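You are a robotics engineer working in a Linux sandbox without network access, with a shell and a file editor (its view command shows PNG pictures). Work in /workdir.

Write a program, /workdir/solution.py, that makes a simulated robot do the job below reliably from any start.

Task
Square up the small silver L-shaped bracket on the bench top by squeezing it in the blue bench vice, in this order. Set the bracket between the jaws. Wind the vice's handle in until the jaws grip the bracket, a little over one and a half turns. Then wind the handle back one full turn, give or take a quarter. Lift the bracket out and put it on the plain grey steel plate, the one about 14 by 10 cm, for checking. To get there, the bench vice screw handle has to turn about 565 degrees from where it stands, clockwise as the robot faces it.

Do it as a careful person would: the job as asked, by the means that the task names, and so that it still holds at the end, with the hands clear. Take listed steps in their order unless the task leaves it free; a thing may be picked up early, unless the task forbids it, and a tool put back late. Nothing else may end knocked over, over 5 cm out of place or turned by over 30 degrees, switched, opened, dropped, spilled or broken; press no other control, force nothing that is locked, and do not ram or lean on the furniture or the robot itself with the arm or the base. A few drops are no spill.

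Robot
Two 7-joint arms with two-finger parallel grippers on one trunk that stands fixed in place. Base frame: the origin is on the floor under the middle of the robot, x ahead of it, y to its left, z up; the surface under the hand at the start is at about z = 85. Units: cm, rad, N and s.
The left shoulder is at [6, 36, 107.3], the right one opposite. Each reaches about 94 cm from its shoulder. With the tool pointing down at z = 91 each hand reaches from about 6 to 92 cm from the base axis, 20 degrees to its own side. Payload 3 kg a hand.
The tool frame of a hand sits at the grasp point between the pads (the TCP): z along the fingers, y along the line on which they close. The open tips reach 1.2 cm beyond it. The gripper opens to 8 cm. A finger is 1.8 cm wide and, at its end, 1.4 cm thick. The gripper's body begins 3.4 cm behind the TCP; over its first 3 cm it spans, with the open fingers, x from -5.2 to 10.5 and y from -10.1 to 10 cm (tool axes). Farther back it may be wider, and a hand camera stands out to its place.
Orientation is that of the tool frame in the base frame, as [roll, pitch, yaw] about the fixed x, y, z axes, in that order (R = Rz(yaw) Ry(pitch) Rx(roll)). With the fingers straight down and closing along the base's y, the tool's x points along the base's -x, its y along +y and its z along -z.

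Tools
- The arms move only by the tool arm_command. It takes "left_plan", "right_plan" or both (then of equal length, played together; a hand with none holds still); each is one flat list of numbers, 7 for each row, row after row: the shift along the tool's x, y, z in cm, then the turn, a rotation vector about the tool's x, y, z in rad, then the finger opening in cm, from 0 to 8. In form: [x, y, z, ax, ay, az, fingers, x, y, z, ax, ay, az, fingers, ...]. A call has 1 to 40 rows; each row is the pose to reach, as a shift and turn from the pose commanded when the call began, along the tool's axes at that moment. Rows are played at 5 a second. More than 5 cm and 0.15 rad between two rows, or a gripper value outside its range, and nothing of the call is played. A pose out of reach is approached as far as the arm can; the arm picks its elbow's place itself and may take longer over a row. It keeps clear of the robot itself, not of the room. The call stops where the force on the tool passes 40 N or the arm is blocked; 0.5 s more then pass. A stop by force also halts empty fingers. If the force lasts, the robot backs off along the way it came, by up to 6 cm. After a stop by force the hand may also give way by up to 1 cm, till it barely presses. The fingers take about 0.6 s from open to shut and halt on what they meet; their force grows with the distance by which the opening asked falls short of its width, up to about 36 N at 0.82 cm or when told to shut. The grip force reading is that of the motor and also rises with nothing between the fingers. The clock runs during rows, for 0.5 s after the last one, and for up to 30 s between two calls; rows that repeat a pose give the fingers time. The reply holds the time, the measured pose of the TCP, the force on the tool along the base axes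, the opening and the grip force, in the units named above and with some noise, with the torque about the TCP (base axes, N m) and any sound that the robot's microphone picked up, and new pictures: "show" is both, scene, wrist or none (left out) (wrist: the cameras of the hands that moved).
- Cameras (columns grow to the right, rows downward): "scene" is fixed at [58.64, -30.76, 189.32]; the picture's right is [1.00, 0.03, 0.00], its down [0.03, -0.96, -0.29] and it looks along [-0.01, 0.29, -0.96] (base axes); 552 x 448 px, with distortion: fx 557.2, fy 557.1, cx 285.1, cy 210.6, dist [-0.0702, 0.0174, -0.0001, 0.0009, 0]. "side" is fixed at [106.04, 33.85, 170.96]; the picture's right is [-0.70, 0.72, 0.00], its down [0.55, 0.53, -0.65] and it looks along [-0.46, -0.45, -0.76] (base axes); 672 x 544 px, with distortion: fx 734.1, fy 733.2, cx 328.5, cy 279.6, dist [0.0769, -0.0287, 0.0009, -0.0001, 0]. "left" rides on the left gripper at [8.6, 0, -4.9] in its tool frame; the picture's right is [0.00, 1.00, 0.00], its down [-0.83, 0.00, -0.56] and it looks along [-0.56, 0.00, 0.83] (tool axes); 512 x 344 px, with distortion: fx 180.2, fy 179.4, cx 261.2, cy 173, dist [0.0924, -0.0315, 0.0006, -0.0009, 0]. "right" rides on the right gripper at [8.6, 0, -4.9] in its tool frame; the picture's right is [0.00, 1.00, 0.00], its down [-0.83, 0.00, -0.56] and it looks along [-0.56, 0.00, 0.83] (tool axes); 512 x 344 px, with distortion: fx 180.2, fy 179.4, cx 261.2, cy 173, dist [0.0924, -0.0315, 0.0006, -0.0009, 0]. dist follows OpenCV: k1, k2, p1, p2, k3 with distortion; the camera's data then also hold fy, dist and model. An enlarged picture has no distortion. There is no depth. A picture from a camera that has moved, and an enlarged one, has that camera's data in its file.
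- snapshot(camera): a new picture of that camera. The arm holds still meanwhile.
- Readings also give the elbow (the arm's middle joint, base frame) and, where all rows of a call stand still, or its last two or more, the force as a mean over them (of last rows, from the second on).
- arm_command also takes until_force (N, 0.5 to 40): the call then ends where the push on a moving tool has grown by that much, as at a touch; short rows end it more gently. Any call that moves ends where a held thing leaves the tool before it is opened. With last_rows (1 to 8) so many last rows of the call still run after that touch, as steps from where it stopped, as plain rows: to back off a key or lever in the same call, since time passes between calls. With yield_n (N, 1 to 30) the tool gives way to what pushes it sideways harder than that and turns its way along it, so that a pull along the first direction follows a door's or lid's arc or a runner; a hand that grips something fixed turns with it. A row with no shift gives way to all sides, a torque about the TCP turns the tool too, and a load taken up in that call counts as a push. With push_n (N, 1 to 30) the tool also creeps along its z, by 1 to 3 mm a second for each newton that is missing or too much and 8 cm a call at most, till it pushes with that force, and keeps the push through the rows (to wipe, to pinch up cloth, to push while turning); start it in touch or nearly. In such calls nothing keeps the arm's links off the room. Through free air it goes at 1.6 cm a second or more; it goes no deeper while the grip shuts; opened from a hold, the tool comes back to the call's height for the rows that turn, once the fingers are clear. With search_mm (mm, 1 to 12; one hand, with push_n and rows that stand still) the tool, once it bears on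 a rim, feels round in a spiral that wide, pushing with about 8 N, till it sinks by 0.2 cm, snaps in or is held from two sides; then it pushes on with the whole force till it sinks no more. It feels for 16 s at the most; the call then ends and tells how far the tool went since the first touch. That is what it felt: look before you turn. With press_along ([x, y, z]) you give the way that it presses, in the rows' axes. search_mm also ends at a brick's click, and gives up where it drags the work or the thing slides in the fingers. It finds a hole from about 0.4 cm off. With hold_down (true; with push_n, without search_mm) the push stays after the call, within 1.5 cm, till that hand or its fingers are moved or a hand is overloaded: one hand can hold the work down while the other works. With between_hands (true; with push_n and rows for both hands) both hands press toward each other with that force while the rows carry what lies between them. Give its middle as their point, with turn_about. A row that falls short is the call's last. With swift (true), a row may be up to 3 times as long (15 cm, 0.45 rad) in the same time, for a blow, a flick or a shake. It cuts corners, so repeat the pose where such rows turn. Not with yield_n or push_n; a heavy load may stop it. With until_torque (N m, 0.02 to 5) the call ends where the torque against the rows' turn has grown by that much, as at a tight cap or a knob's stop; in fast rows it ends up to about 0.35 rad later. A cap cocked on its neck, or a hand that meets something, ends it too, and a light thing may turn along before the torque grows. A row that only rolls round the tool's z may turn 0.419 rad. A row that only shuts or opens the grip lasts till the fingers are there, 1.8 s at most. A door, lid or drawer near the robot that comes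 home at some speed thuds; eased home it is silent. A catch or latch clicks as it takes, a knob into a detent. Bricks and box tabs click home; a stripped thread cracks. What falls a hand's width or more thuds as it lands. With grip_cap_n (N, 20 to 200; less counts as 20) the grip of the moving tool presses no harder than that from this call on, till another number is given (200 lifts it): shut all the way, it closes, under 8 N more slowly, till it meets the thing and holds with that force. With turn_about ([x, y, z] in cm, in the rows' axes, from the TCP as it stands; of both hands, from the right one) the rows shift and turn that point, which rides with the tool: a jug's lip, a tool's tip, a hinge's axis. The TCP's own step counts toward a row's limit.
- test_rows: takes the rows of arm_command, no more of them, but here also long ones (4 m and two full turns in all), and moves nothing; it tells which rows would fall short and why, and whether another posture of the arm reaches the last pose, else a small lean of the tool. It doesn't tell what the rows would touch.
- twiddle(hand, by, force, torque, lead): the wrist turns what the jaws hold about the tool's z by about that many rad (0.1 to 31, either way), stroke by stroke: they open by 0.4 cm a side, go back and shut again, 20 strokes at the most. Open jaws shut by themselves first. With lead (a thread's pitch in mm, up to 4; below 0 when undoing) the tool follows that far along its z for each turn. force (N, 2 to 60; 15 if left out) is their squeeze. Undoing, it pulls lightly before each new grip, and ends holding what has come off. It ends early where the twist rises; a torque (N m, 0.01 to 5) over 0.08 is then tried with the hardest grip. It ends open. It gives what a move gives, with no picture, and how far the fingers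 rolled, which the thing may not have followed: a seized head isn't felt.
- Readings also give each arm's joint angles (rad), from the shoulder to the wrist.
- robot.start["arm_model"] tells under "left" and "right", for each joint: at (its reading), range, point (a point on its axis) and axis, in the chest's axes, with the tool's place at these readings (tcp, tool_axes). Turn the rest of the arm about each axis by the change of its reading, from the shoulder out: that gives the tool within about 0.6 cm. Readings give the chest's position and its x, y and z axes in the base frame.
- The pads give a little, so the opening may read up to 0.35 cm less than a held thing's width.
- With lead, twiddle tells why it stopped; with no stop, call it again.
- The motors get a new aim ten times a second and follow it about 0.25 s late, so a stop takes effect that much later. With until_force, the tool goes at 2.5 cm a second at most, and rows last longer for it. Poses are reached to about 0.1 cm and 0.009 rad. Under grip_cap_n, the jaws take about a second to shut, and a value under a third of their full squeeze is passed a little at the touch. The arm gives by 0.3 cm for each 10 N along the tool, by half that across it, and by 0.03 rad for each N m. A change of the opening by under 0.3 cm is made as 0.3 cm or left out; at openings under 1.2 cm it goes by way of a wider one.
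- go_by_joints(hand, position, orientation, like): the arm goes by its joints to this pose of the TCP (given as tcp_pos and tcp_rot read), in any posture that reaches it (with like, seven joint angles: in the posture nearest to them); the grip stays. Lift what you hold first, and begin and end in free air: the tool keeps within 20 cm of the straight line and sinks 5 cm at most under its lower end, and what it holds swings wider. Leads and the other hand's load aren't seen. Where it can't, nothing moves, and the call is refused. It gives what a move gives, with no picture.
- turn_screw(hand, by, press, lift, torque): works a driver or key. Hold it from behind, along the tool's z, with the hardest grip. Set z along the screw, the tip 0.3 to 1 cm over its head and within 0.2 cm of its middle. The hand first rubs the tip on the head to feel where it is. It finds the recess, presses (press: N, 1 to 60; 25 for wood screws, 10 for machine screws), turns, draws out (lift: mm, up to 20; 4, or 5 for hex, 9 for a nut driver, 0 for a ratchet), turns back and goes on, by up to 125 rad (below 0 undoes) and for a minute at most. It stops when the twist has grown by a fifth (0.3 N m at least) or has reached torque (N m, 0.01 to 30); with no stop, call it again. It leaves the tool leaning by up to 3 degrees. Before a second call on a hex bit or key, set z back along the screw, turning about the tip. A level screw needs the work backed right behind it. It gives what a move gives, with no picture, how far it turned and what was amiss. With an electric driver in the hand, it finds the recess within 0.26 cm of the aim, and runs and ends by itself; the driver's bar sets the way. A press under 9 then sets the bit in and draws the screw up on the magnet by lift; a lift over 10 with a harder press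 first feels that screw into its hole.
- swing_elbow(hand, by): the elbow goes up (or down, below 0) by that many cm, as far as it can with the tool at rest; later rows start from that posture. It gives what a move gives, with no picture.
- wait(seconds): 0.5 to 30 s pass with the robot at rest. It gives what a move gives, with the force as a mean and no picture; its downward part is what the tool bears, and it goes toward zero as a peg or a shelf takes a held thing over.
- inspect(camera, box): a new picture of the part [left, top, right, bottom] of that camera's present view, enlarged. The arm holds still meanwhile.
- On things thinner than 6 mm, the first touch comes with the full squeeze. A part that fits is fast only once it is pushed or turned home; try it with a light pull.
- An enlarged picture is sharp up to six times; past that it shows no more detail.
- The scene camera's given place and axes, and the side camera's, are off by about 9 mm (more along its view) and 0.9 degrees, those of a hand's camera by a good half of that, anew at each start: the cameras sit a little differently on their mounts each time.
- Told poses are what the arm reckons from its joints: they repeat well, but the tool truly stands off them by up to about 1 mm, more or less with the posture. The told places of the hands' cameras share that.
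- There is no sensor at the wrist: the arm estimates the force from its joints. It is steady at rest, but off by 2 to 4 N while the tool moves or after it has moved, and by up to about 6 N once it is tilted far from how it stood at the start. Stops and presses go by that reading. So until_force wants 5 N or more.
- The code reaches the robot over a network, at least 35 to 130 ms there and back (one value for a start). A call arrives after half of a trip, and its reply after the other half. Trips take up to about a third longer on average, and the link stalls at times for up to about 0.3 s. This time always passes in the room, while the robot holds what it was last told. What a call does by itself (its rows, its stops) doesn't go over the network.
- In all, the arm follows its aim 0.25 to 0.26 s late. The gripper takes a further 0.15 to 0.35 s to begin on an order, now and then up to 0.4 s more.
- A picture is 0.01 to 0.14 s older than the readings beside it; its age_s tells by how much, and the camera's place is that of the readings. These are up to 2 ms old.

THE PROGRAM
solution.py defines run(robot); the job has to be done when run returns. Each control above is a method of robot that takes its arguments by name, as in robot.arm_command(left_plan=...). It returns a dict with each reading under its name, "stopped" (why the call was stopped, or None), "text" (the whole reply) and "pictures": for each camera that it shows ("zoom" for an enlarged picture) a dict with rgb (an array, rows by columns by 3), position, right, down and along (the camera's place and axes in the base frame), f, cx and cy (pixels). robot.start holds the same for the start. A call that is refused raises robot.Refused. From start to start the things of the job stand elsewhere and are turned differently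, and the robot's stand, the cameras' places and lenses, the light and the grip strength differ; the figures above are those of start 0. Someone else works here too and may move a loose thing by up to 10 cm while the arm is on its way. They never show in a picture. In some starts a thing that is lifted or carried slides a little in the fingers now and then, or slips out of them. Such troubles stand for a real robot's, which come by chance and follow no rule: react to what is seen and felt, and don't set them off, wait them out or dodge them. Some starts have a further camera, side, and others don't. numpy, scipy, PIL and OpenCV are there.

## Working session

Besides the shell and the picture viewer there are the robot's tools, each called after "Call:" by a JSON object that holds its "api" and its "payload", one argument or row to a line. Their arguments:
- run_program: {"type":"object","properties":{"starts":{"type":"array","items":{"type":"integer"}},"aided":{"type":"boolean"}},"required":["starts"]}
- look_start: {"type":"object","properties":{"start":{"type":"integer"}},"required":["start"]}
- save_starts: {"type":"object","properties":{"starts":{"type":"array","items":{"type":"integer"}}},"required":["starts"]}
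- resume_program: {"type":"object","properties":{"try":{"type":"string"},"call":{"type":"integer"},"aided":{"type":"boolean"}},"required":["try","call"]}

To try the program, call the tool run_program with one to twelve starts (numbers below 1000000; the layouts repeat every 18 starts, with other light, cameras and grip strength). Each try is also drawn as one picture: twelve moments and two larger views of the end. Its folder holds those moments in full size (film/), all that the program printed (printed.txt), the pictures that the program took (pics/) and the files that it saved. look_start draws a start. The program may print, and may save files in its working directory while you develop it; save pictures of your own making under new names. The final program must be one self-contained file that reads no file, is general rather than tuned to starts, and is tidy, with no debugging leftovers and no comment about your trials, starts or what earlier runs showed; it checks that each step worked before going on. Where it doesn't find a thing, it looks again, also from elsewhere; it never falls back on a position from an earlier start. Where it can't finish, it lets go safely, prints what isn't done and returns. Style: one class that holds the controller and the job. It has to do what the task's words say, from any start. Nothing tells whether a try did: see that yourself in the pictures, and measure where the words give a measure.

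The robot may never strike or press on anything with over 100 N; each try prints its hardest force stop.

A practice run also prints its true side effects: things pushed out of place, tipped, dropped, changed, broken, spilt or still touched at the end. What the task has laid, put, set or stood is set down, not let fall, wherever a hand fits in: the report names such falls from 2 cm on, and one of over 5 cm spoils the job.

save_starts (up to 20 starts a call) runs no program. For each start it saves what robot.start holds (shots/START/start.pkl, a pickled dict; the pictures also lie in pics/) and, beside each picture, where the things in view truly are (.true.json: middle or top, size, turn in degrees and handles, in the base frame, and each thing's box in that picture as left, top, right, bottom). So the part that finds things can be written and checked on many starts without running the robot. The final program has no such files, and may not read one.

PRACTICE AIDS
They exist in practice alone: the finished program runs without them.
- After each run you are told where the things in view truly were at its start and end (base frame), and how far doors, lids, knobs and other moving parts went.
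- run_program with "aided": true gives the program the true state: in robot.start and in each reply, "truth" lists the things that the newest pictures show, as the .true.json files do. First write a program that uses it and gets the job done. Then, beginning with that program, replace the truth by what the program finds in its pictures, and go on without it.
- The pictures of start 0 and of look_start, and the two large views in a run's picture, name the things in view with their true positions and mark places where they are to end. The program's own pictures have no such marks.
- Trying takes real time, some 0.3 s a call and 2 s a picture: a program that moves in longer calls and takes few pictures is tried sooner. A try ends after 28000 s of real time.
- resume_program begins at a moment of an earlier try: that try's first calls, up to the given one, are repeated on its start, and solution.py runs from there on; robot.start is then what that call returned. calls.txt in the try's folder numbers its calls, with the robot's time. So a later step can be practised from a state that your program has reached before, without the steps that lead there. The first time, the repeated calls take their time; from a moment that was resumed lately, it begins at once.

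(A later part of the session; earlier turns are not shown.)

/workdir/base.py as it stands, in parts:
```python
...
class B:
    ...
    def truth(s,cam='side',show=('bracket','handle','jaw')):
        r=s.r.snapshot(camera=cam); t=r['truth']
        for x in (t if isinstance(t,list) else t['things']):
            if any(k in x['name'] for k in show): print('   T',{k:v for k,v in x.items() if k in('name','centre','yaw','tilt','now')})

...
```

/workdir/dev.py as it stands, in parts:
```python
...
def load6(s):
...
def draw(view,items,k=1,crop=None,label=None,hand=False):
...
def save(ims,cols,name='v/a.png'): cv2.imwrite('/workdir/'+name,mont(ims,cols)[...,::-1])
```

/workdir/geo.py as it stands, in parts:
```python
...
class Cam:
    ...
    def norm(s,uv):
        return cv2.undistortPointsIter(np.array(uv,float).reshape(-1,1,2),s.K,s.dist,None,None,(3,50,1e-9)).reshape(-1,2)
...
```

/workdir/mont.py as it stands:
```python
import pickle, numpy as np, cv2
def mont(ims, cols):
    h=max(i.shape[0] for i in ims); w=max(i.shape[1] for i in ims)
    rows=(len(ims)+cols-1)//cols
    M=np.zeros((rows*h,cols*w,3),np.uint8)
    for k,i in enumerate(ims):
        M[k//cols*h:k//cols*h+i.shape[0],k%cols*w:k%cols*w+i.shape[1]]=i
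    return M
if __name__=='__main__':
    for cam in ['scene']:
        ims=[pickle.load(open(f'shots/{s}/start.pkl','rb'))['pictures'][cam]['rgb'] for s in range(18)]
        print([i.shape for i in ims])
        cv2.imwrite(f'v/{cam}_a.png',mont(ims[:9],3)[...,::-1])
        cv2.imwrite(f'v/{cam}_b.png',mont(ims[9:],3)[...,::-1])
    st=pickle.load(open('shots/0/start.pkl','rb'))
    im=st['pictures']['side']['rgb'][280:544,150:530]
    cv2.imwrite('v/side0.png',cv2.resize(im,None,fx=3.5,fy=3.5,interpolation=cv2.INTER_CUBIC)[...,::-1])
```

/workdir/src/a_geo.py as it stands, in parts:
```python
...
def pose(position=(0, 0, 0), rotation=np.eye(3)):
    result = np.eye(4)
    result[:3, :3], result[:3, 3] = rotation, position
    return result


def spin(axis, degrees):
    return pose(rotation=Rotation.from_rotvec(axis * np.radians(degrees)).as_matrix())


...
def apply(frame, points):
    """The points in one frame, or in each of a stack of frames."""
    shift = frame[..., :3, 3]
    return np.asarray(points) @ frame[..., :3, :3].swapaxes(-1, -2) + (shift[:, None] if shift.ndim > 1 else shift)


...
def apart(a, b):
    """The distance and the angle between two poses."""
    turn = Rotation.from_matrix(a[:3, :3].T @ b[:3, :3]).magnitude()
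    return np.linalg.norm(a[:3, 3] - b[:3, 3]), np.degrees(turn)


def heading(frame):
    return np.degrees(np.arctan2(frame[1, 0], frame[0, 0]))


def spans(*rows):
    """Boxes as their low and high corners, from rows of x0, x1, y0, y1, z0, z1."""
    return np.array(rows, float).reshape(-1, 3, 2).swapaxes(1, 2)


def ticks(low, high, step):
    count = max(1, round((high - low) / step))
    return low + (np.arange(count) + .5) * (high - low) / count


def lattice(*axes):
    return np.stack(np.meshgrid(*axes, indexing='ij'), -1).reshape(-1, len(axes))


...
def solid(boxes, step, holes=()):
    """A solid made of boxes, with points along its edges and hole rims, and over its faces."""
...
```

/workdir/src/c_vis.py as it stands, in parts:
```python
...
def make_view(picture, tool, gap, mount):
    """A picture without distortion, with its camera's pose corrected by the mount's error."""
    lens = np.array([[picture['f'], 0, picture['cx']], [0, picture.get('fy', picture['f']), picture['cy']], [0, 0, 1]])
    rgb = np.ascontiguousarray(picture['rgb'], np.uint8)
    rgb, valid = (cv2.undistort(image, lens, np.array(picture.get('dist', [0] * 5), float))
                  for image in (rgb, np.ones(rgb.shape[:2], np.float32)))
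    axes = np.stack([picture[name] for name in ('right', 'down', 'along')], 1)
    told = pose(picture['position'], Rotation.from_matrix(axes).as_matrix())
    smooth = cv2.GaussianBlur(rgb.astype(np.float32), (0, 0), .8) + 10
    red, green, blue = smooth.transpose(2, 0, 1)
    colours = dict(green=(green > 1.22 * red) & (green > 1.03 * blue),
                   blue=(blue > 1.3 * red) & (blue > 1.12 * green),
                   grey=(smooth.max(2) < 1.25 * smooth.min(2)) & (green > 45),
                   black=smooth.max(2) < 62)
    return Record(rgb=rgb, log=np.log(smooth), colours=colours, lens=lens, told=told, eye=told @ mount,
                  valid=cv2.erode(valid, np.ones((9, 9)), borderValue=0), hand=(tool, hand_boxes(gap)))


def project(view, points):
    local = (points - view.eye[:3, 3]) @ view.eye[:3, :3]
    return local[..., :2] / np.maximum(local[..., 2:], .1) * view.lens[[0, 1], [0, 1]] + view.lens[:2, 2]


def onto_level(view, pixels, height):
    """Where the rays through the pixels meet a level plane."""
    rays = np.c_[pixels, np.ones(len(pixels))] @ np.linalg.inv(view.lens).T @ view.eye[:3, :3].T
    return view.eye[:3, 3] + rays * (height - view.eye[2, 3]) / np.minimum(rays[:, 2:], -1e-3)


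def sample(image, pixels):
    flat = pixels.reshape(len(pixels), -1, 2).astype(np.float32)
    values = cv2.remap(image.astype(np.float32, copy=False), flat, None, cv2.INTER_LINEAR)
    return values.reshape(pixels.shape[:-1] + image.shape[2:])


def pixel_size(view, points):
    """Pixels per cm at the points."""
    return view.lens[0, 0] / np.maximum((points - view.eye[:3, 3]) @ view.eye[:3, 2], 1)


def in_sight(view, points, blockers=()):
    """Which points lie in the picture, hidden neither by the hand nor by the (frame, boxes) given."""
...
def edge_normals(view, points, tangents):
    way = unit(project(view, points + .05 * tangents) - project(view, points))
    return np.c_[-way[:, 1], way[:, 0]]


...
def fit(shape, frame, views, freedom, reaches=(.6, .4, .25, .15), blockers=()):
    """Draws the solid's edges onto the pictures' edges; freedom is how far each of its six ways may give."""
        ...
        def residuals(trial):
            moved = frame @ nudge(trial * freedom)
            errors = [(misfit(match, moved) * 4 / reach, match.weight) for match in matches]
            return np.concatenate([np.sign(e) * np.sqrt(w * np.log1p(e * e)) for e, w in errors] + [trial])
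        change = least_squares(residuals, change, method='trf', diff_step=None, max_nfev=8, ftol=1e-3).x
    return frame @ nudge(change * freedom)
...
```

```bash
cd /workdir; cat > src/b_model.py <<'E'

# ---------------------------------------------------------------- the things of the job

# The bracket's frame: origin in its middle, x from the upright leg to the tip of the base, y along its length.
BRACKET_BOXES = spans((-1, 2, -3, 3, -2, -1), (-2, -1, -3, 3, -2, 2))
BRACKET_HOLES = [(np.array(centre), axis, .33) for y in (-1.68, 1.68) for face in (-2, -1)
                 for centre, axis in (((.5, y, face), Z), ((face, y, .5), X))]
BRACKET = solid(BRACKET_BOXES, .3, BRACKET_HOLES)
SWAP_LEGS = pose(rotation=[Z, -Y, X])

# The plate's frame: origin in the middle of its underside, x along its long side.
PLATE_TOP = 1.2
PLATE = solid(spans((-7, 7, -5, 5, 0, PLATE_TOP)), .6)

# The vice's frame: origin on the bench under the middle of the fixed jaw's face, x the way the jaw closes.
JAW_GAP, JAW_TOP, SEAT_TOP, SCREW_PITCH = 4.7, 11.4, 10.25, .4
SCREW_AXIS = np.array([-29.7, 0, 9.5])
CRANK_RADIUS, KNOB_WIDTH = 5.5, 2.1
GRIP_ANGLE = 565


def vice_solid(wound=0.):
    """The vice with its screw wound in by so many degrees."""
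    jaw = wound / 360 * SCREW_PITCH - JAW_GAP
    return solid(spans(
        (0, .66, -7.45, 7.45, 8, JAW_TOP), (.66, 5.76, -7.4, 7.4, 7.55, 11.35),
        (jaw - .72, jaw, -7.45, 7.45, 8, JAW_TOP), (jaw - 5.95, jaw - .72, -7.4, 7.4, 7.7, 11.25),
        (-3.46, -2.64, -7.47, 7.47, 7.7, SEAT_TOP), (-1, -.15, -7.47, 7.47, 7.7, SEAT_TOP),
        (-1.35, -.05, 3.35, 4.5, SEAT_TOP, 11.25), (-21, -18.55, -2.8, 2.8, 7.55, 10.9),
        (-21, 5.05, -7, 7, 3.5, 7.55), (-19.4, 6.8, -9.6, 9.6, 2, 3.5)), .6)


def knob_frame(vice, angle):
    """The frame of the handle's knob, with the crank so many degrees clockwise from straight up."""
    return vice @ pose(SCREW_AXIS) @ spin(X, angle) @ pose(CRANK_RADIUS * Z)


def hand_boxes(gap):
    """The fingers and the part of the hand's body that its own camera sees, in the tool frame."""
    half = gap / 2
    finger = [(-1., 1., half - .05, half + 1.5, -1., 1.25), (-1.1, 1.1, half + .2, half + 2.2, -2.2, -.7),
              (-1.3, 1.3, half + .5, half + 3.3, -4., -1.9)]
    return spans(*finger, *[(a, b, -d, -c, e, f) for a, b, c, d, e, f in finger], (-5.2, 2.5, -16, 16, -12, -3.4))

E
cat > src/d_search.py <<'E'

def edge_maps(view, scale, slack):
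    """How much each pixel looks like an edge, for eight directions (widened by slack) and for any direction."""
    key = round(np.log(scale) * 3), slack
    if key not in view.maps:
        blur = max(.07 * scale, .4)
        image = cv2.GaussianBlur(view.log, (0, 0), blur)
        du, dv = (cv2.Sobel(image, cv2.CV_32F, *order) * (np.hypot(blur, 1.2) / 3.2) for order in ((1, 0), (0, 1)))
        uu, uv, vv = (du * du).sum(2), (du * dv).sum(2), (dv * dv).sum(2)
        disc = cv2.getStructuringElement(cv2.MORPH_ELLIPSE, (2 * round(slack * scale) + 1,) * 2)
        layers = []
        for angle in np.arange(8) * np.pi / 4:
            power = np.maximum((uu - vv) * np.float32(np.cos(angle)) + 2 * uv * np.float32(np.sin(angle)), 0)
            layers.append(cv2.GaussianBlur(cv2.dilate(power / (power + .06), disc), (0, 0), slack * scale / 2 + .3))
        view.maps[key] = np.stack(layers + [(uu + vv) / (uu + vv + .06)])
    return view.maps[key]


def lookup(layers, layer, pixels):
    columns, rows = (np.clip(pixels[..., k] + .5, 0, layers.shape[2 - k] - 1).astype(int) for k in (0, 1))
    return layers[layer, rows, columns]


def likeness(shape, colour, frame, shifts, views, slack, blockers=(), thin=1):
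    """How well the pictures bear out the solid at each shift of the frame, from 0 to 1.

    Its edges are to lie on edges, its faces to be free of edges, and its upper faces to have its colour.
    """
    edges, tangents = apply(frame, shape.edges[::thin]), shape.tangents[::thin] @ frame[:3, :3].T
    faces, upper = apply(frame, shape.faces[::thin]), shape.normals[::thin] @ frame[2, :3] > .6
    sums, counts = np.zeros((3, len(shifts))), np.full((3, 1), 4. / thin)
    for view in views:
        maps = edge_maps(view, pixel_size(view, frame[:3, 3]), slack)
        seen = in_sight(view, np.r_[edges, faces], [(frame, shape.boxes), *blockers])
        on_edge, on_face = seen[:len(edges)], seen[len(edges):]
        normals = edge_normals(view, edges[on_edge], tangents[on_edge])
        direction = np.round(np.arctan2(normals[:, 1], normals[:, 0]) / (np.pi / 8)).astype(int) % 8
        at_faces = project(view, faces[on_face] + shifts[:, None])
        found = (lookup(maps, direction, project(view, edges[on_edge] + shifts[:, None])),
                 1 - lookup(maps, 8, at_faces), lookup(view.colours[colour][None], 0, at_faces[:, upper[on_face]]))
        sums += [values.sum(1) for values in found]
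        counts += [[values.shape[1]] for values in found]
    edged, plain, coloured = sums / counts
    return edged * plain * (.3 + .7 * coloured)


def blobs(view, colour, height, areas):
    """The middles, on a level plane, of the patches of a colour whose area in square cm lies within the bounds."""
    mask = cv2.morphologyEx(view.colours[colour].astype(np.uint8), cv2.MORPH_CLOSE, np.ones((3, 3)))
    count, labels = cv2.connectedComponents(mask)
    rows, columns = np.nonzero(labels)
    points = onto_level(view, np.c_[columns, rows], height)
    usable = (np.linalg.norm(points - view.eye[:3, 3], axis=1) < 60) & in_sight(view, points)
    points, labels = points[usable], labels[rows, columns][usable]
    depth = view.lens[0, 0] / pixel_size(view, points)
    cover = depth ** 3 / view.lens[0, 0] ** 2 / (view.eye[2, 3] - height)
    area = np.bincount(labels, cover, count)
    return [np.average(points[labels == k], 0, cover[labels == k]) for k in range(1, count)
            if areas[0] < area[k] < areas[1]]

E
sed -i 's/valid=cv2.erode(valid, np.ones((9, 9)), borderValue=0), hand=(tool, hand_boxes(gap)))/valid=cv2.erode(valid, np.ones((9, 9)), borderValue=0), hand=(tool, hand_boxes(gap)), maps={})/' src/c_vis.py
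python3 - <<'E'
s=open('/workdir/src/c_vis.py').read()
s=s.replace("""    flat = pixels.reshape(len(pixels), -1, 2).astype(np.float32)
    values = cv2.remap(image.astype(np.float32, copy=False), flat, None, cv2.INTER_LINEAR)
    return values.reshape(pixels.shape[:-1] + image.shape[2:])
""","""    count = pixels.size // 2
    table = np.resize(pixels.astype(np.float32), (count // 256 + 1, 256, 2))
    values = cv2.remap(image.astype(np.float32, copy=False), table, None, cv2.INTER_LINEAR)
    return values.reshape(-1, *image.shape[2:])[:count].reshape(pixels.shape[:-1] + image.shape[2:])
""")
open('/workdir/src/c_vis.py','w').write(s)
E
cat > t8.py <<'E'
from dev import *
import time
print(len(BRACKET.edges),len(BRACKET.faces),len(vice_solid().edges),len(vice_solid().faces))
def search(shape,colour,seeds,stances,radius,step,views,slack,thin,free,keep=4,blockers=(),reaches=(.6,.4,.25,.15)):
    g=ticks(-radius,radius,step); sh=lattice(g,g,[0]); out=[]
    for c in seeds:
        for st in stances:
            F=pose(c)@st; sc=likeness(shape,colour,F,sh,views,slack,blockers,thin); k=sc.argmax(); out.append((sc[k],pose(sh[k])@F))
    out.sort(key=lambda a:-a[0]); res=[]
    for sc,F in out[:keep]:
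        F=fit(shape,F,views,free,reaches,blockers); res.append((likeness(shape,colour,F,np.zeros((1,3)),views,.1,blockers)[0],sc,F))
    res.sort(key=lambda a:-a[0]); return res
if __name__=='__main__':
  VS=vice_solid()
  for s in range(11):
    W,z,n=load6(s); T=W['rc3'].truth; top=np.array(T['bench vice']['top']); t=time.time()
    vs=[W[k] for k in('lc1','lc3','rc1','rc3')]
    seeds=[np.r_[b[:2],z] for b in blobs(W['lc3'],'blue',z+9,(50,900))]
    r=search(VS,'blue',seeds,[spin(Z,a)@pose([7,0,0]) for a in range(5,360,10)],9,1.,vs,.7,5,[2,2,.3,.001,.001,8],3,reaches=(1.5,1,.6,.4,.25))
    F=r[0][2]; print(s,'vice',len(seeds),[(round(a,2),round(b,2),round(heading(f))) for a,b,f in r],F[:3,3]-top-[2.3,0,-10.3],round(time.time()-t,1)); t=time.time()
    vs=[W['rc3'],W['rc4']]
    seeds=[np.r_[b[:2],z] for b in blobs(W['rc3'],'grey',z+1.2,(40,250))]
    r=search(PLATE,'grey',seeds,[spin(Z,a) for a in range(5,180,10)],3,.6,vs,.5,2,[2,2,.1,.001,.001,8],3,reaches=(1,.6,.4,.25),blockers=[(F,VS.boxes)])
    P=r[0][2]; print(s,'plate',len(seeds),[(round(a,2),round(b,2),round(heading(f))) for a,b,f in r],P[:3,3]-T['bright steel plate']['centre']+[0,0,.6],round(time.time()-t,1)); t=time.time()
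    seeds=[np.r_[b[:2],z+2] for b in blobs(W['rc3'],'grey',z+2,(3,50))]
    for c in seeds:
        r=search(BRACKET,'grey',[c],[spin(Z,a) for a in range(5,360,10)],2.5,.35,vs,.25,3,[1,1,.2,.001,.001,8],2,reaches=(.4,.25,.15),blockers=[(F,VS.boxes)])
        print('     ',c,[(round(a,2),round(b,2),round(heading(f))) for a,b,f in r],r[0][2][:3,3]-T['rough bracket']['centre']) if r[0][0]>.2 else 0
    print('   ',len(seeds),round(time.time()-t,1))
E
python3 t8.py 2>&1 | sed 's/np.float64//g'
```

```text
288 292 1498 1568
0 vice 1 [((0.37), (0.36), 0), ((0.36), (0.38), 0), ((0.21), (0.33), 12)] [ 0.01 -0.08 -0.03] 2.1
0 plate 2 [((0.64), (0.47), 0), ((0.64), (0.53), -180), ((0.64), (0.67), 0)] [-0.06 -0.07 -0.22] 0.4
      [ 84.63 -11.14  86.99] [((0.2), (0.23), 18), ((0.19), (0.27), 0)] [-0.39 -0.54 -0.52]
    8 1.8
1 vice 1 [((0.33), (0.34), 0), ((0.33), (0.35), 0), ((0.19), (0.29), 13)] [-0.01 -0.07 -0.06] 2.1
1 plate 2 [((0.64), (0.46), 0), ((0.64), (0.67), 0), ((0.64), (0.53), -180)] [-0.07 -0.03 -0.25] 0.4
    6 1.4
2 vice 1 [((0.35), (0.36), 0), ((0.35), (0.34), 0), ((0.19), (0.31), 13)] [ 0.15 -0.04 -0.03] 2.1
2 plate 2 [((0.62), (0.52), 180), ((0.62), (0.66), 0), ((0.62), (0.45), 0)] [ 0.04 -0.06 -0.16] 0.3
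    8 1.8
3 vice 1 [((0.33), (0.35), 0), ((0.33), (0.34), 0), ((0.19), (0.3), 12)] [ 0.17  0.05 -0.01] 2.1
3 plate 2 [((0.6), (0.51), -180), ((0.6), (0.45), 0), ((0.6), (0.66), 0)] [ 0.08 -0.04 -0.08] 0.3
      [ 84.86 -11.    86.91] [((0.2), (0.26), 0), ((0.2), (0.25), -1)] [-0.11 -0.1   0.53]
    9 1.9
4 vice 1 [((0.34), (0.34), 0), ((0.34), (0.34), 0), ((0.19), (0.29), 13)] [ 0.   -0.11 -0.04] 2.0
4 plate 2 [((0.66), (0.56), 180), ((0.66), (0.47), 0), ((0.66), (0.67), 0)] [-0.02 -0.08 -0.27] 0.3
      [ 84.68 -11.02  87.01] [((0.22), (0.27), 0), ((0.2), (0.22), 9)] [-0.14 -0.03  0.08]
    6 1.3
5 vice 1 [((0.32), (0.32), 0), ((0.32), (0.32), 0), ((0.2), (0.3), 14)] [ 0.1  -0.12 -0.03] 2.0
5 plate 2 [((0.7), (0.61), -180), ((0.7), (0.66), 0), ((0.7), (0.47), 0)] [ 0.06 -0.07 -0.1 ] 0.3
      [104.23 -54.42  86.98] [((0.22), (0.32), 90), ((0.21), (0.3), -178)] [ 25.99 -40.63  -0.09]
    7 1.5
6 vice 1 [((0.36), (0.35), 0), ((0.36), (0.36), 0), ((0.19), (0.31), 13)] [-0.09 -0.03  0.05] 2.0
6 plate 2 [((0.66), (0.47), 0), ((0.66), (0.68), 0), ((0.66), (0.55), -180)] [-0.06  0.15 -0.32] 0.3
      [ 84.51 -10.85  86.99] [((0.2), (0.27), 0), ((0.2), (0.24), 0)] [-0.3   0.18  0.21]
    8 1.6
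7 vice 2 [((0.35), (0.32), 0), ((0.24), (0.34), -179), ((0.24), (0.32), 179)] [ 0.06 -0.03 -0.1 ] 2.8
7 plate 3 [((0.67), (0.71), 0), ((0.67), (0.52), -180), ((0.3), (0.49), 90)] [-0.    0.01 -0.32] 0.4
      [89.97 -6.   86.89] [((0.28), (0.31), 0), ((0.27), (0.31), 0)] [-0.24 -0.09  0.17]
      [ 84.71 -53.15  86.89] [((0.21), (0.19), 5), ((0.21), (0.2), -5)] [ -5.49 -49.04  -0.05]
    12 2.3
8 vice 2 [((0.34), (0.3), 0), ((0.34), (0.33), 0), ((0.2), (0.29), -4)] [ 0.01 -0.01 -0.11] 2.7
8 plate 2 [((0.74), (0.6), -180), ((0.74), (0.69), 0), ((0.28), (0.51), 90)] [-0.11  0.12 -0.18] 0.3
    9 1.7
9 vice 1 [((0.34), (0.34), 0), ((0.34), (0.33), 0), ((0.19), (0.29), 12)] [ 0.13 -0.12 -0.11] 2.0
9 plate 2 [((0.64), (0.66), 0), ((0.64), (0.54), 180), ((0.64), (0.47), 0)] [ 0.08 -0.09 -0.28] 0.3
      [ 84.82 -11.05  87.02] [((0.22), (0.25), 0), ((0.21), (0.24), 0)] [-0.04 -0.08  0.15]
    8 1.7
10 vice 2 [((0.39), (0.36), 0), ((0.29), (0.34), 179), ((0.29), (0.35), -180)] [ 0.05 -0.07 -0.08] 2.8
10 plate 2 [((0.68), (0.71), 0), ((0.68), (0.54), -180), ((0.29), (0.49), 90)] [ 0.08  0.   -0.31] 0.3
      [90.03 -6.01 86.93] [((0.28), (0.32), 0), ((0.28), (0.33), 0)] [-0.05  0.01 -0.05]
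      [ 84.83 -52.62  86.93] [((0.23), (0.24), -3), ((0.17), (0.24), 5)] [ -5.05 -49.39  -0.37]
    11 2.1
```

```bash
cd /workdir; python3 - <<'E'
s=open('/workdir/src/c_vis.py').read()
s=s.replace("""            return np.concatenate([np.sign(e) * np.sqrt(w * np.log1p(e * e)) for e, w in errors] + [trial])
        change = least_squares(residuals, change, method='trf', diff_step=None, max_nfev=8, ftol=1e-3).x""","""            return np.concatenate([np.sign(e) * np.sqrt(w * np.log1p(e * e)) * reach for e, w in errors] + [trial])
        change = least_squares(residuals, change, max_nfev=8, ftol=1e-3).x""")
open('/workdir/src/c_vis.py','w').write(s)
s=open('/workdir/src/d_search.py').read()
s=s.replace("    return edged * plain","    if len(shifts)==1: likeness.parts=np.r_[edged,plain,coloured]\n    return edged * plain")
open('/workdir/src/d_search.py','w').write(s)
E
cat > t9.py <<'E'
from dev import *
from t8 import search
VS=vice_solid(); ims=[]
for s in (1,2,4,6,8,9):
    W,z,n=load6(s); top=np.array(W['rc3'].truth['bench vice']['top']); F=pose(top+[2.3,0,-10.3]); bl=[(F,VS.boxes)]
    for k in ('pre0','at','in2','seat','seat2','end'):
        if k not in W or 'rough bracket' not in W[k].truth: continue
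        t=W[k].truth['rough bracket']; c=np.array(t['centre']); v=[W[k]]
        B=fit(BRACKET,pose(c+[.3,-.2,.2])@spin(Z,t['yaw']-90+3)@spin(Y,3),v,[1,1,1,8,8,8],blockers=bl)
        sc=likeness(BRACKET,'grey',B,np.zeros((1,3)),v,.1,bl)[0]; parts=likeness.parts
        msg=''
        if k in('pre0','seat2','end'):
            r=search(BRACKET,'grey',[c+[1,.5,0]],[spin(Z,a) for a in range(5,360,10)],3,.35,v,.25,3,[1,1,0,0,0,8],36,reaches=(.4,.25,.15),blockers=bl)
            wrong=[x for x in r if apart(x[2],B)[0]>.5 or apart(x[2],B)[1]>10]
            msg='best %.2f (c%.2f) %s wrong %.2f cmax %.2f'%(r[0][0],r[0][1],r[0][2][:3,3]-c,wrong[0][0],max(w[1] for w in wrong))
        print(s,k,'%.2f'%sc,parts,B[:3,3]-c,Rotation.from_matrix(B[:3,:3]).as_rotvec(degrees=True).round(1),t['tilt'],msg)
        if s in(1,2): ims.append(draw(W[k],[(BRACKET,B)],1.5,(c,500),f'{s} {k}'))
save(ims,4)
E
python3 t9.py 2>&1
```

```text
288 292 1498 1568
1 pre0 0.41 [0.93 0.46 0.94] [-0.15 -0.07  0.05] [0.2 0.1 0.2] 0 best 0.41 (c0.42) [-0.15 -0.07  0.  ] wrong 0.27 cmax 0.36
1 at 0.53 [0.87 0.63 0.94] [-0.09 -0.11  0.03] [-0.4  2.9  0.3] 0 
1 in2 0.43 [0.84 0.54 0.94] [ 0.1  -0.09  0.05] [-0.6  0.7  2.6] 0 
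1 seat 0.36 [0.77 0.5  0.91] [ 0.3  -0.28  0.53] [1.8 1.1 0.5] 0 
1 seat2 0.42 [0.9  0.49 0.94] [-0.05 -0.16  0.29] [0.3 2.5 2.2] 0 best 0.42 (c0.45) [ 0.01 -0.13  0.  ] wrong 0.30 cmax 0.46
1 end 0.42 [0.93 0.47 0.94] [-0.18 -0.13 -0.03] [-0.1 -0.1  0.4] 0 best 0.42 (c0.56) [-0.18 -0.13  0.  ] wrong 0.28 cmax 0.41
2 pre0 0.42 [0.93 0.48 0.94] [ 0.03 -0.11  0.12] [ 0.3 -0.1 -0.1] 0 best 0.44 (c0.56) [ 0.03 -0.11  0.  ] wrong 0.26 cmax 0.38
2 at 0.49 [0.82 0.62 0.94] [ 0.1  -0.04  0.11] [-1.7  5.5  0.6] 0 
2 in2 0.47 [0.82 0.61 0.92] [ 0.14 -0.12  0.06] [ 1.6  4.3 -0.7] 1 
2 seat 0.52 [0.85 0.64 0.94] [ 0.15 -0.08  0.03] [-0.3  0.9 -0.5] 0 
2 seat2 0.41 [0.91 0.47 0.94] [ 0.08 -0.08  0.26] [-0.2  1.1 -0.5] 0 best 0.41 (c0.51) [ 0.08 -0.08  0.  ] wrong 0.31 cmax 0.50
2 end 0.42 [0.91 0.48 0.94] [ 0.07 -0.08  0.09] [-0.2 -0.2 -0.8] 0 best 0.42 (c0.41) [ 0.07 -0.09  0.  ] wrong 0.33 cmax 0.45
4 pre0 0.44 [0.94 0.49 0.94] [-0.13 -0.03  0.04] [-0.   0.3  0.4] 0 best 0.35 (c0.42) [ 0.08 -0.01  0.  ] wrong 0.26 cmax 0.39
4 at 0.51 [0.84 0.64 0.94] [-0.11 -0.02  0.02] [-0.8  5.2  0.4] 0 
4 in2 0.40 [0.75 0.55 0.94] [ 0.27 -0.12  0.54] [-1.1 -0.2  4.5] 1 
4 seat 0.41 [0.84 0.51 0.94] [ 0.12 -0.15  0.26] [2.  2.8 0.4] 0 
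4 seat2 0.43 [0.91 0.49 0.94] [-0.14 -0.06  0.2 ] [0.5 3.4 1.4] 0 best 0.35 (c0.45) [ 0.44 -0.12  0.  ] wrong 0.35 cmax 0.45
6 pre0 0.60 [0.9  0.7  0.94] [-0.11  0.19 -0.02] [0.2 2.3 0.8] 0 best 0.46 (c0.51) [-0.19  0.2   0.  ] wrong 0.28 cmax 0.39
6 at 0.50 [0.84 0.63 0.94] [-0.15  0.24  0.06] [-1.3  5.   0.9] 0 
6 in2 0.31 [0.71 0.47 0.91] [ 0.38 -0.32  0.9 ] [4.1 3.8 0.6] 1 
6 seat 0.40 [0.83 0.51 0.92] [ 0.07 -0.02  0.23] [2.7 2.8 0.2] 0 
6 seat2 0.25 [0.65 0.4  0.93] [ 0.39 -0.01 -0.76] [0.3 9.8 0.4] 0 best 0.41 (c0.53) [-0.18  0.14  0.  ] wrong 0.41 cmax 0.58
6 end 0.55 [0.88 0.66 0.94] [-0.07  0.2  -0.14] [0.5 1.9 0.4] 0 best 0.44 (c0.50) [-0.17  0.21  0.  ] wrong 0.31 cmax 0.45
8 pre0 0.42 [0.94 0.46 0.94] [-0.13  0.05 -0.03] [ 0.3 -0.3  0.3] 0 best 0.41 (c0.53) [-0.14  0.07  0.  ] wrong 0.28 cmax 0.37
8 at 0.50 [0.86 0.61 0.94] [-0.08  0.07 -0.08] [-0.8  4.2  0.6] 0 
8 in2 0.29 [0.7  0.46 0.83] [ 0.43 -0.45  0.91] [3.5 2.9 0.7] 0 
8 seat 0.35 [0.77 0.49 0.91] [ 0.24 -0.26  0.44] [2.3 2.5 0.7] 0 
8 seat2 0.40 [0.92 0.45 0.94] [-0.09 -0.03  0.11] [ 0.4 -1.1 -0. ] 0 best 0.44 (c0.55) [-0.15 -0.02  0.  ] wrong 0.29 cmax 0.45
8 end 0.42 [0.93 0.47 0.94] [-0.09  0.04 -0.12] [ 0.3 -0.7 -0.5] 0 best 0.42 (c0.53) [-0.1   0.05  0.  ] wrong 0.32 cmax 0.43
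9 pre0 0.42 [0.93 0.47 0.94] [-0.03 -0.05  0.1 ] [0.6 0.6 0.3] 0 best 0.41 (c0.41) [-0.   -0.04  0.  ] wrong 0.27 cmax 0.39
9 at 0.46 [0.83 0.63 0.83] [ 0.01 -0.02 -0.01] [-0.3  5.4  0.2] 0 
```

View /workdir/v/a.png

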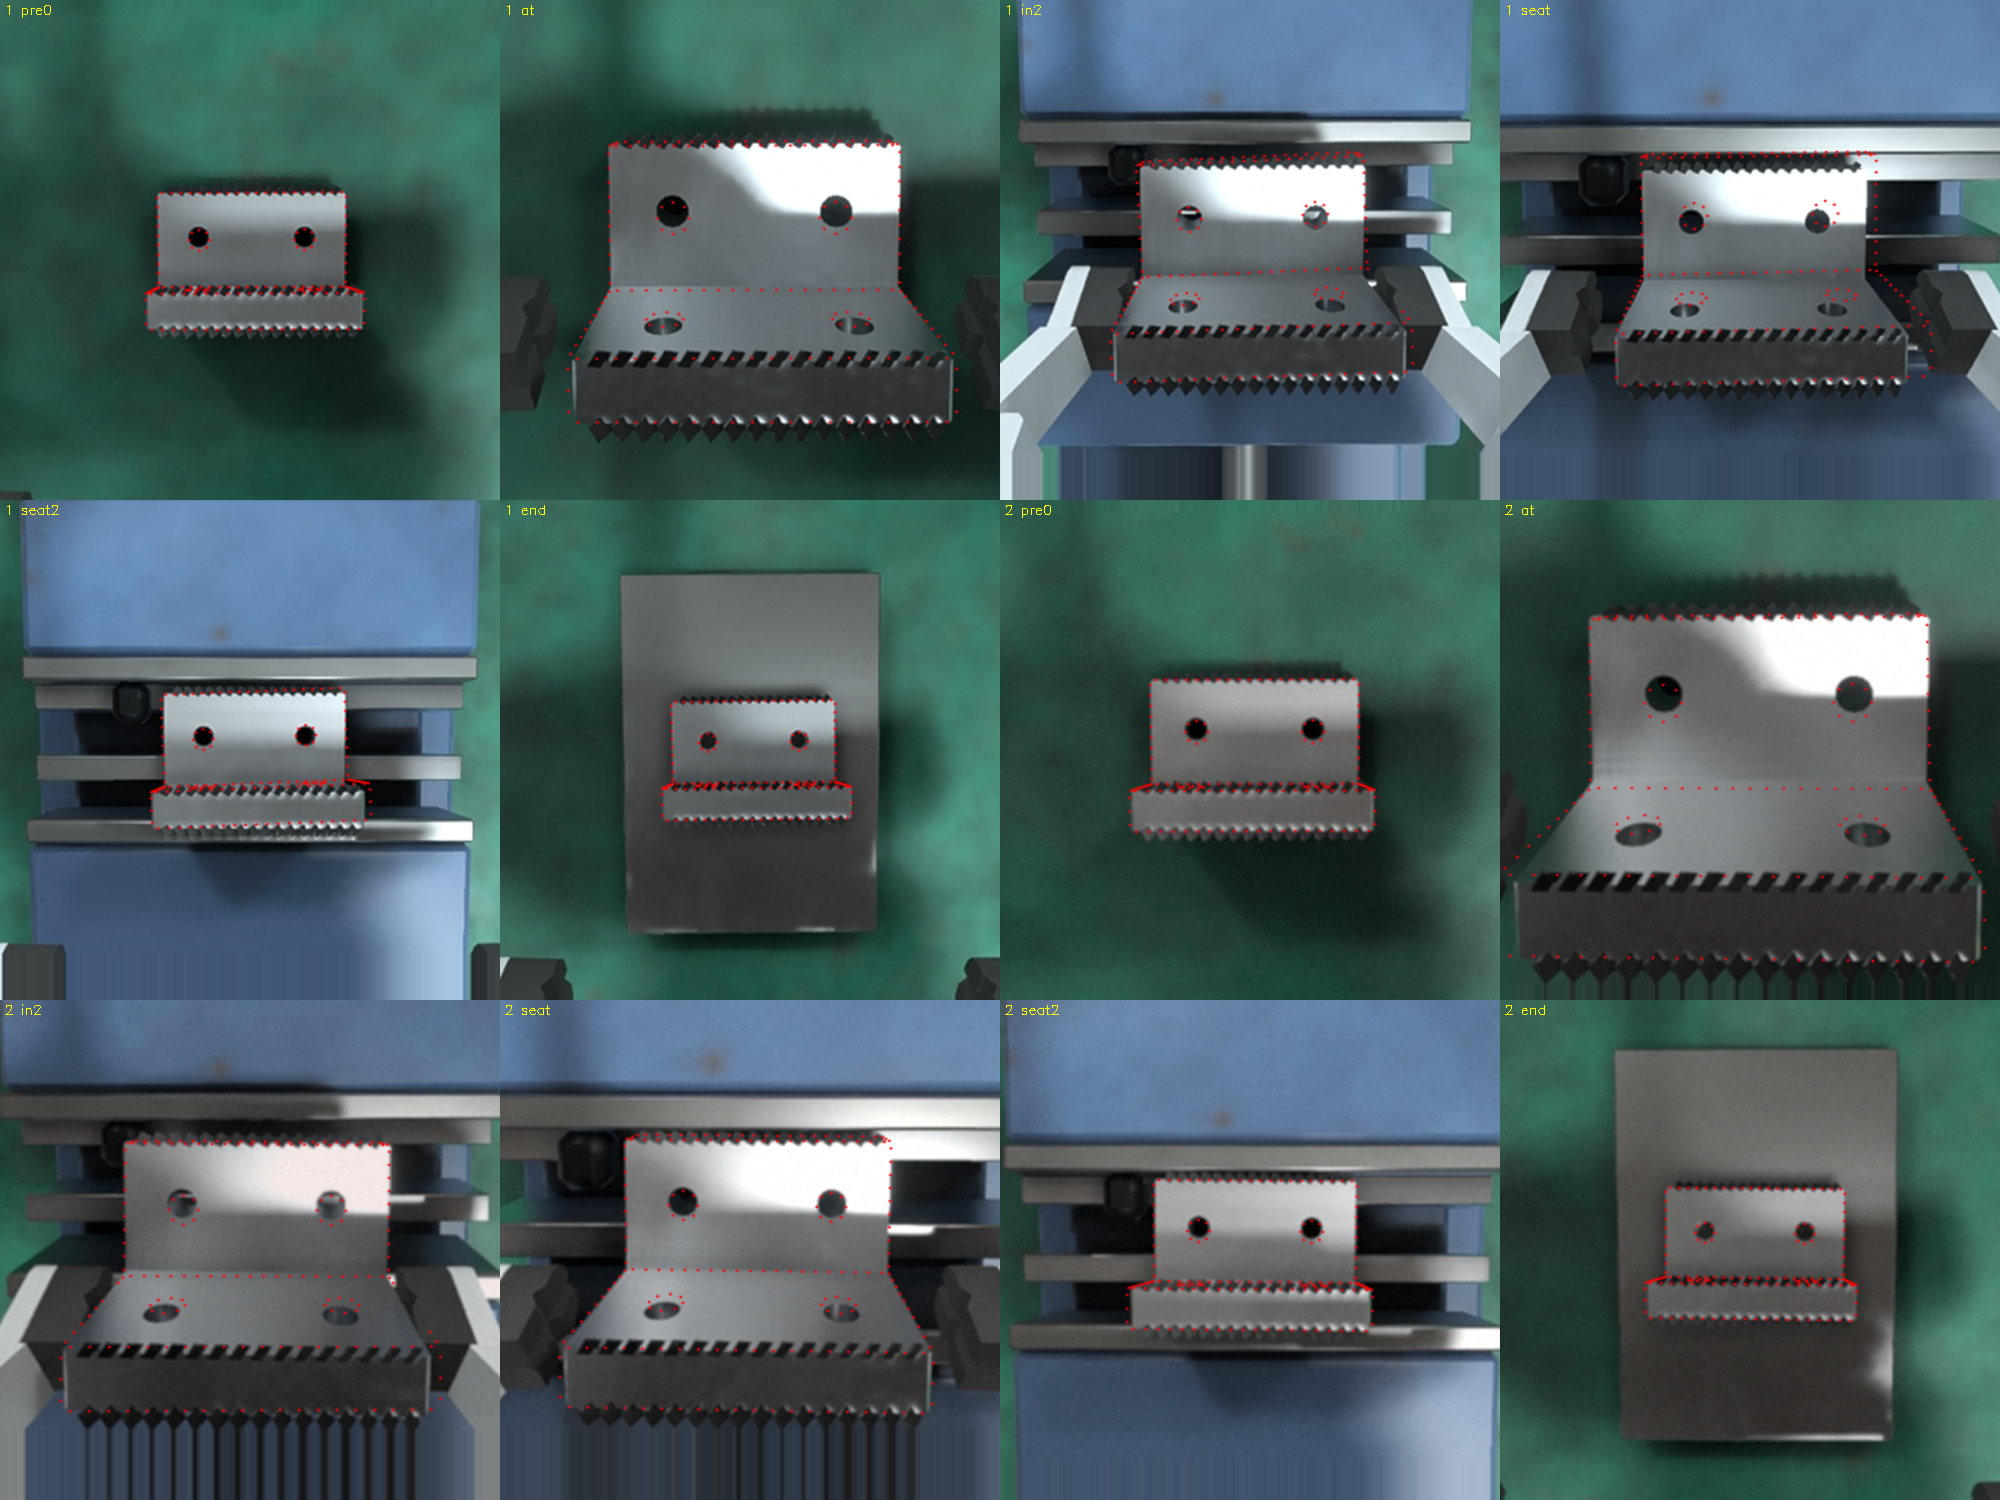

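```bash
cd /workdir; cat > t10.py <<'E'
from dev import *
ims=[]
def face(view,F,o,u,v,k=60,n=(7.4,5.4)):
    a=np.arange(int(n[1]*k))/k-n[1]/2; b=np.arange(int(n[0]*k))/k-n[0]/2
    P=np.array(o)+a[:,None,None]*np.array(v)+b[None,:,None]*np.array(u)
    return sample(view.rgb,project(view,apply(F,P.reshape(-1,3))).reshape(*P.shape[:2],2))
acc={}
for s in (0,1,2,4,5,6,8,9):
    W,z,n=load6(s); t=W['pre0'].truth['rough bracket']; F0=pose(t['centre'])
    F=fit(BRACKET,F0,[W['pre0'],W['at']],[.3,.3,.3,0,0,1],reaches=(.25,.15,.1,.1)); print(s,F[:3,3]-F0[:3,3],round(heading(F),1))
    for k in('pre0','at'):
        acc.setdefault(k+' base',[]).append(face(W[k],F,(0,0,-1),Y,X))
        acc.setdefault(k+' top',[]).append(face(W[k],F,(0,0,2),Y,X))
    acc.setdefault('at inner',[]).append(face(W['at'],F,(-1,0,0),Y,Z))
for k,v in acc.items():
    im=np.clip(np.mean(v,0)*1.4,0,255).astype(np.uint8)
    for a in np.arange(-2,2.1,.5):
        r=int(round((a+2.7)*60)); im[r,::6]=(255,0,0); cv2.putText(im,'%g'%a,(0,r),0,.35,(255,255,0))
    for b in (-3,-2,-1.5,0,1.5,2,3): im[::6,int(round((b+3.7)*60))]=(255,0,0)
    cv2.putText(im,k,(40,14),0,.45,(255,255,0)); ims.append(im)
save(ims,3)
E
python3 t10.py 2>&1
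```

```text
0 [-0.13 -0.06 -0.01] 0.0
1 [-0.14 -0.1  -0.05] 0.1
2 [ 0.03 -0.09  0.  ] -0.0
4 [-0.13 -0.03 -0.04] 0.0
5 [ 0.01 -0.04  0.03] 0.1
6 [-0.18  0.2  -0.02] 0.0
8 [-0.13  0.05 -0.11] 0.0
9 [-0.02 -0.03 -0.09] 0.0
```

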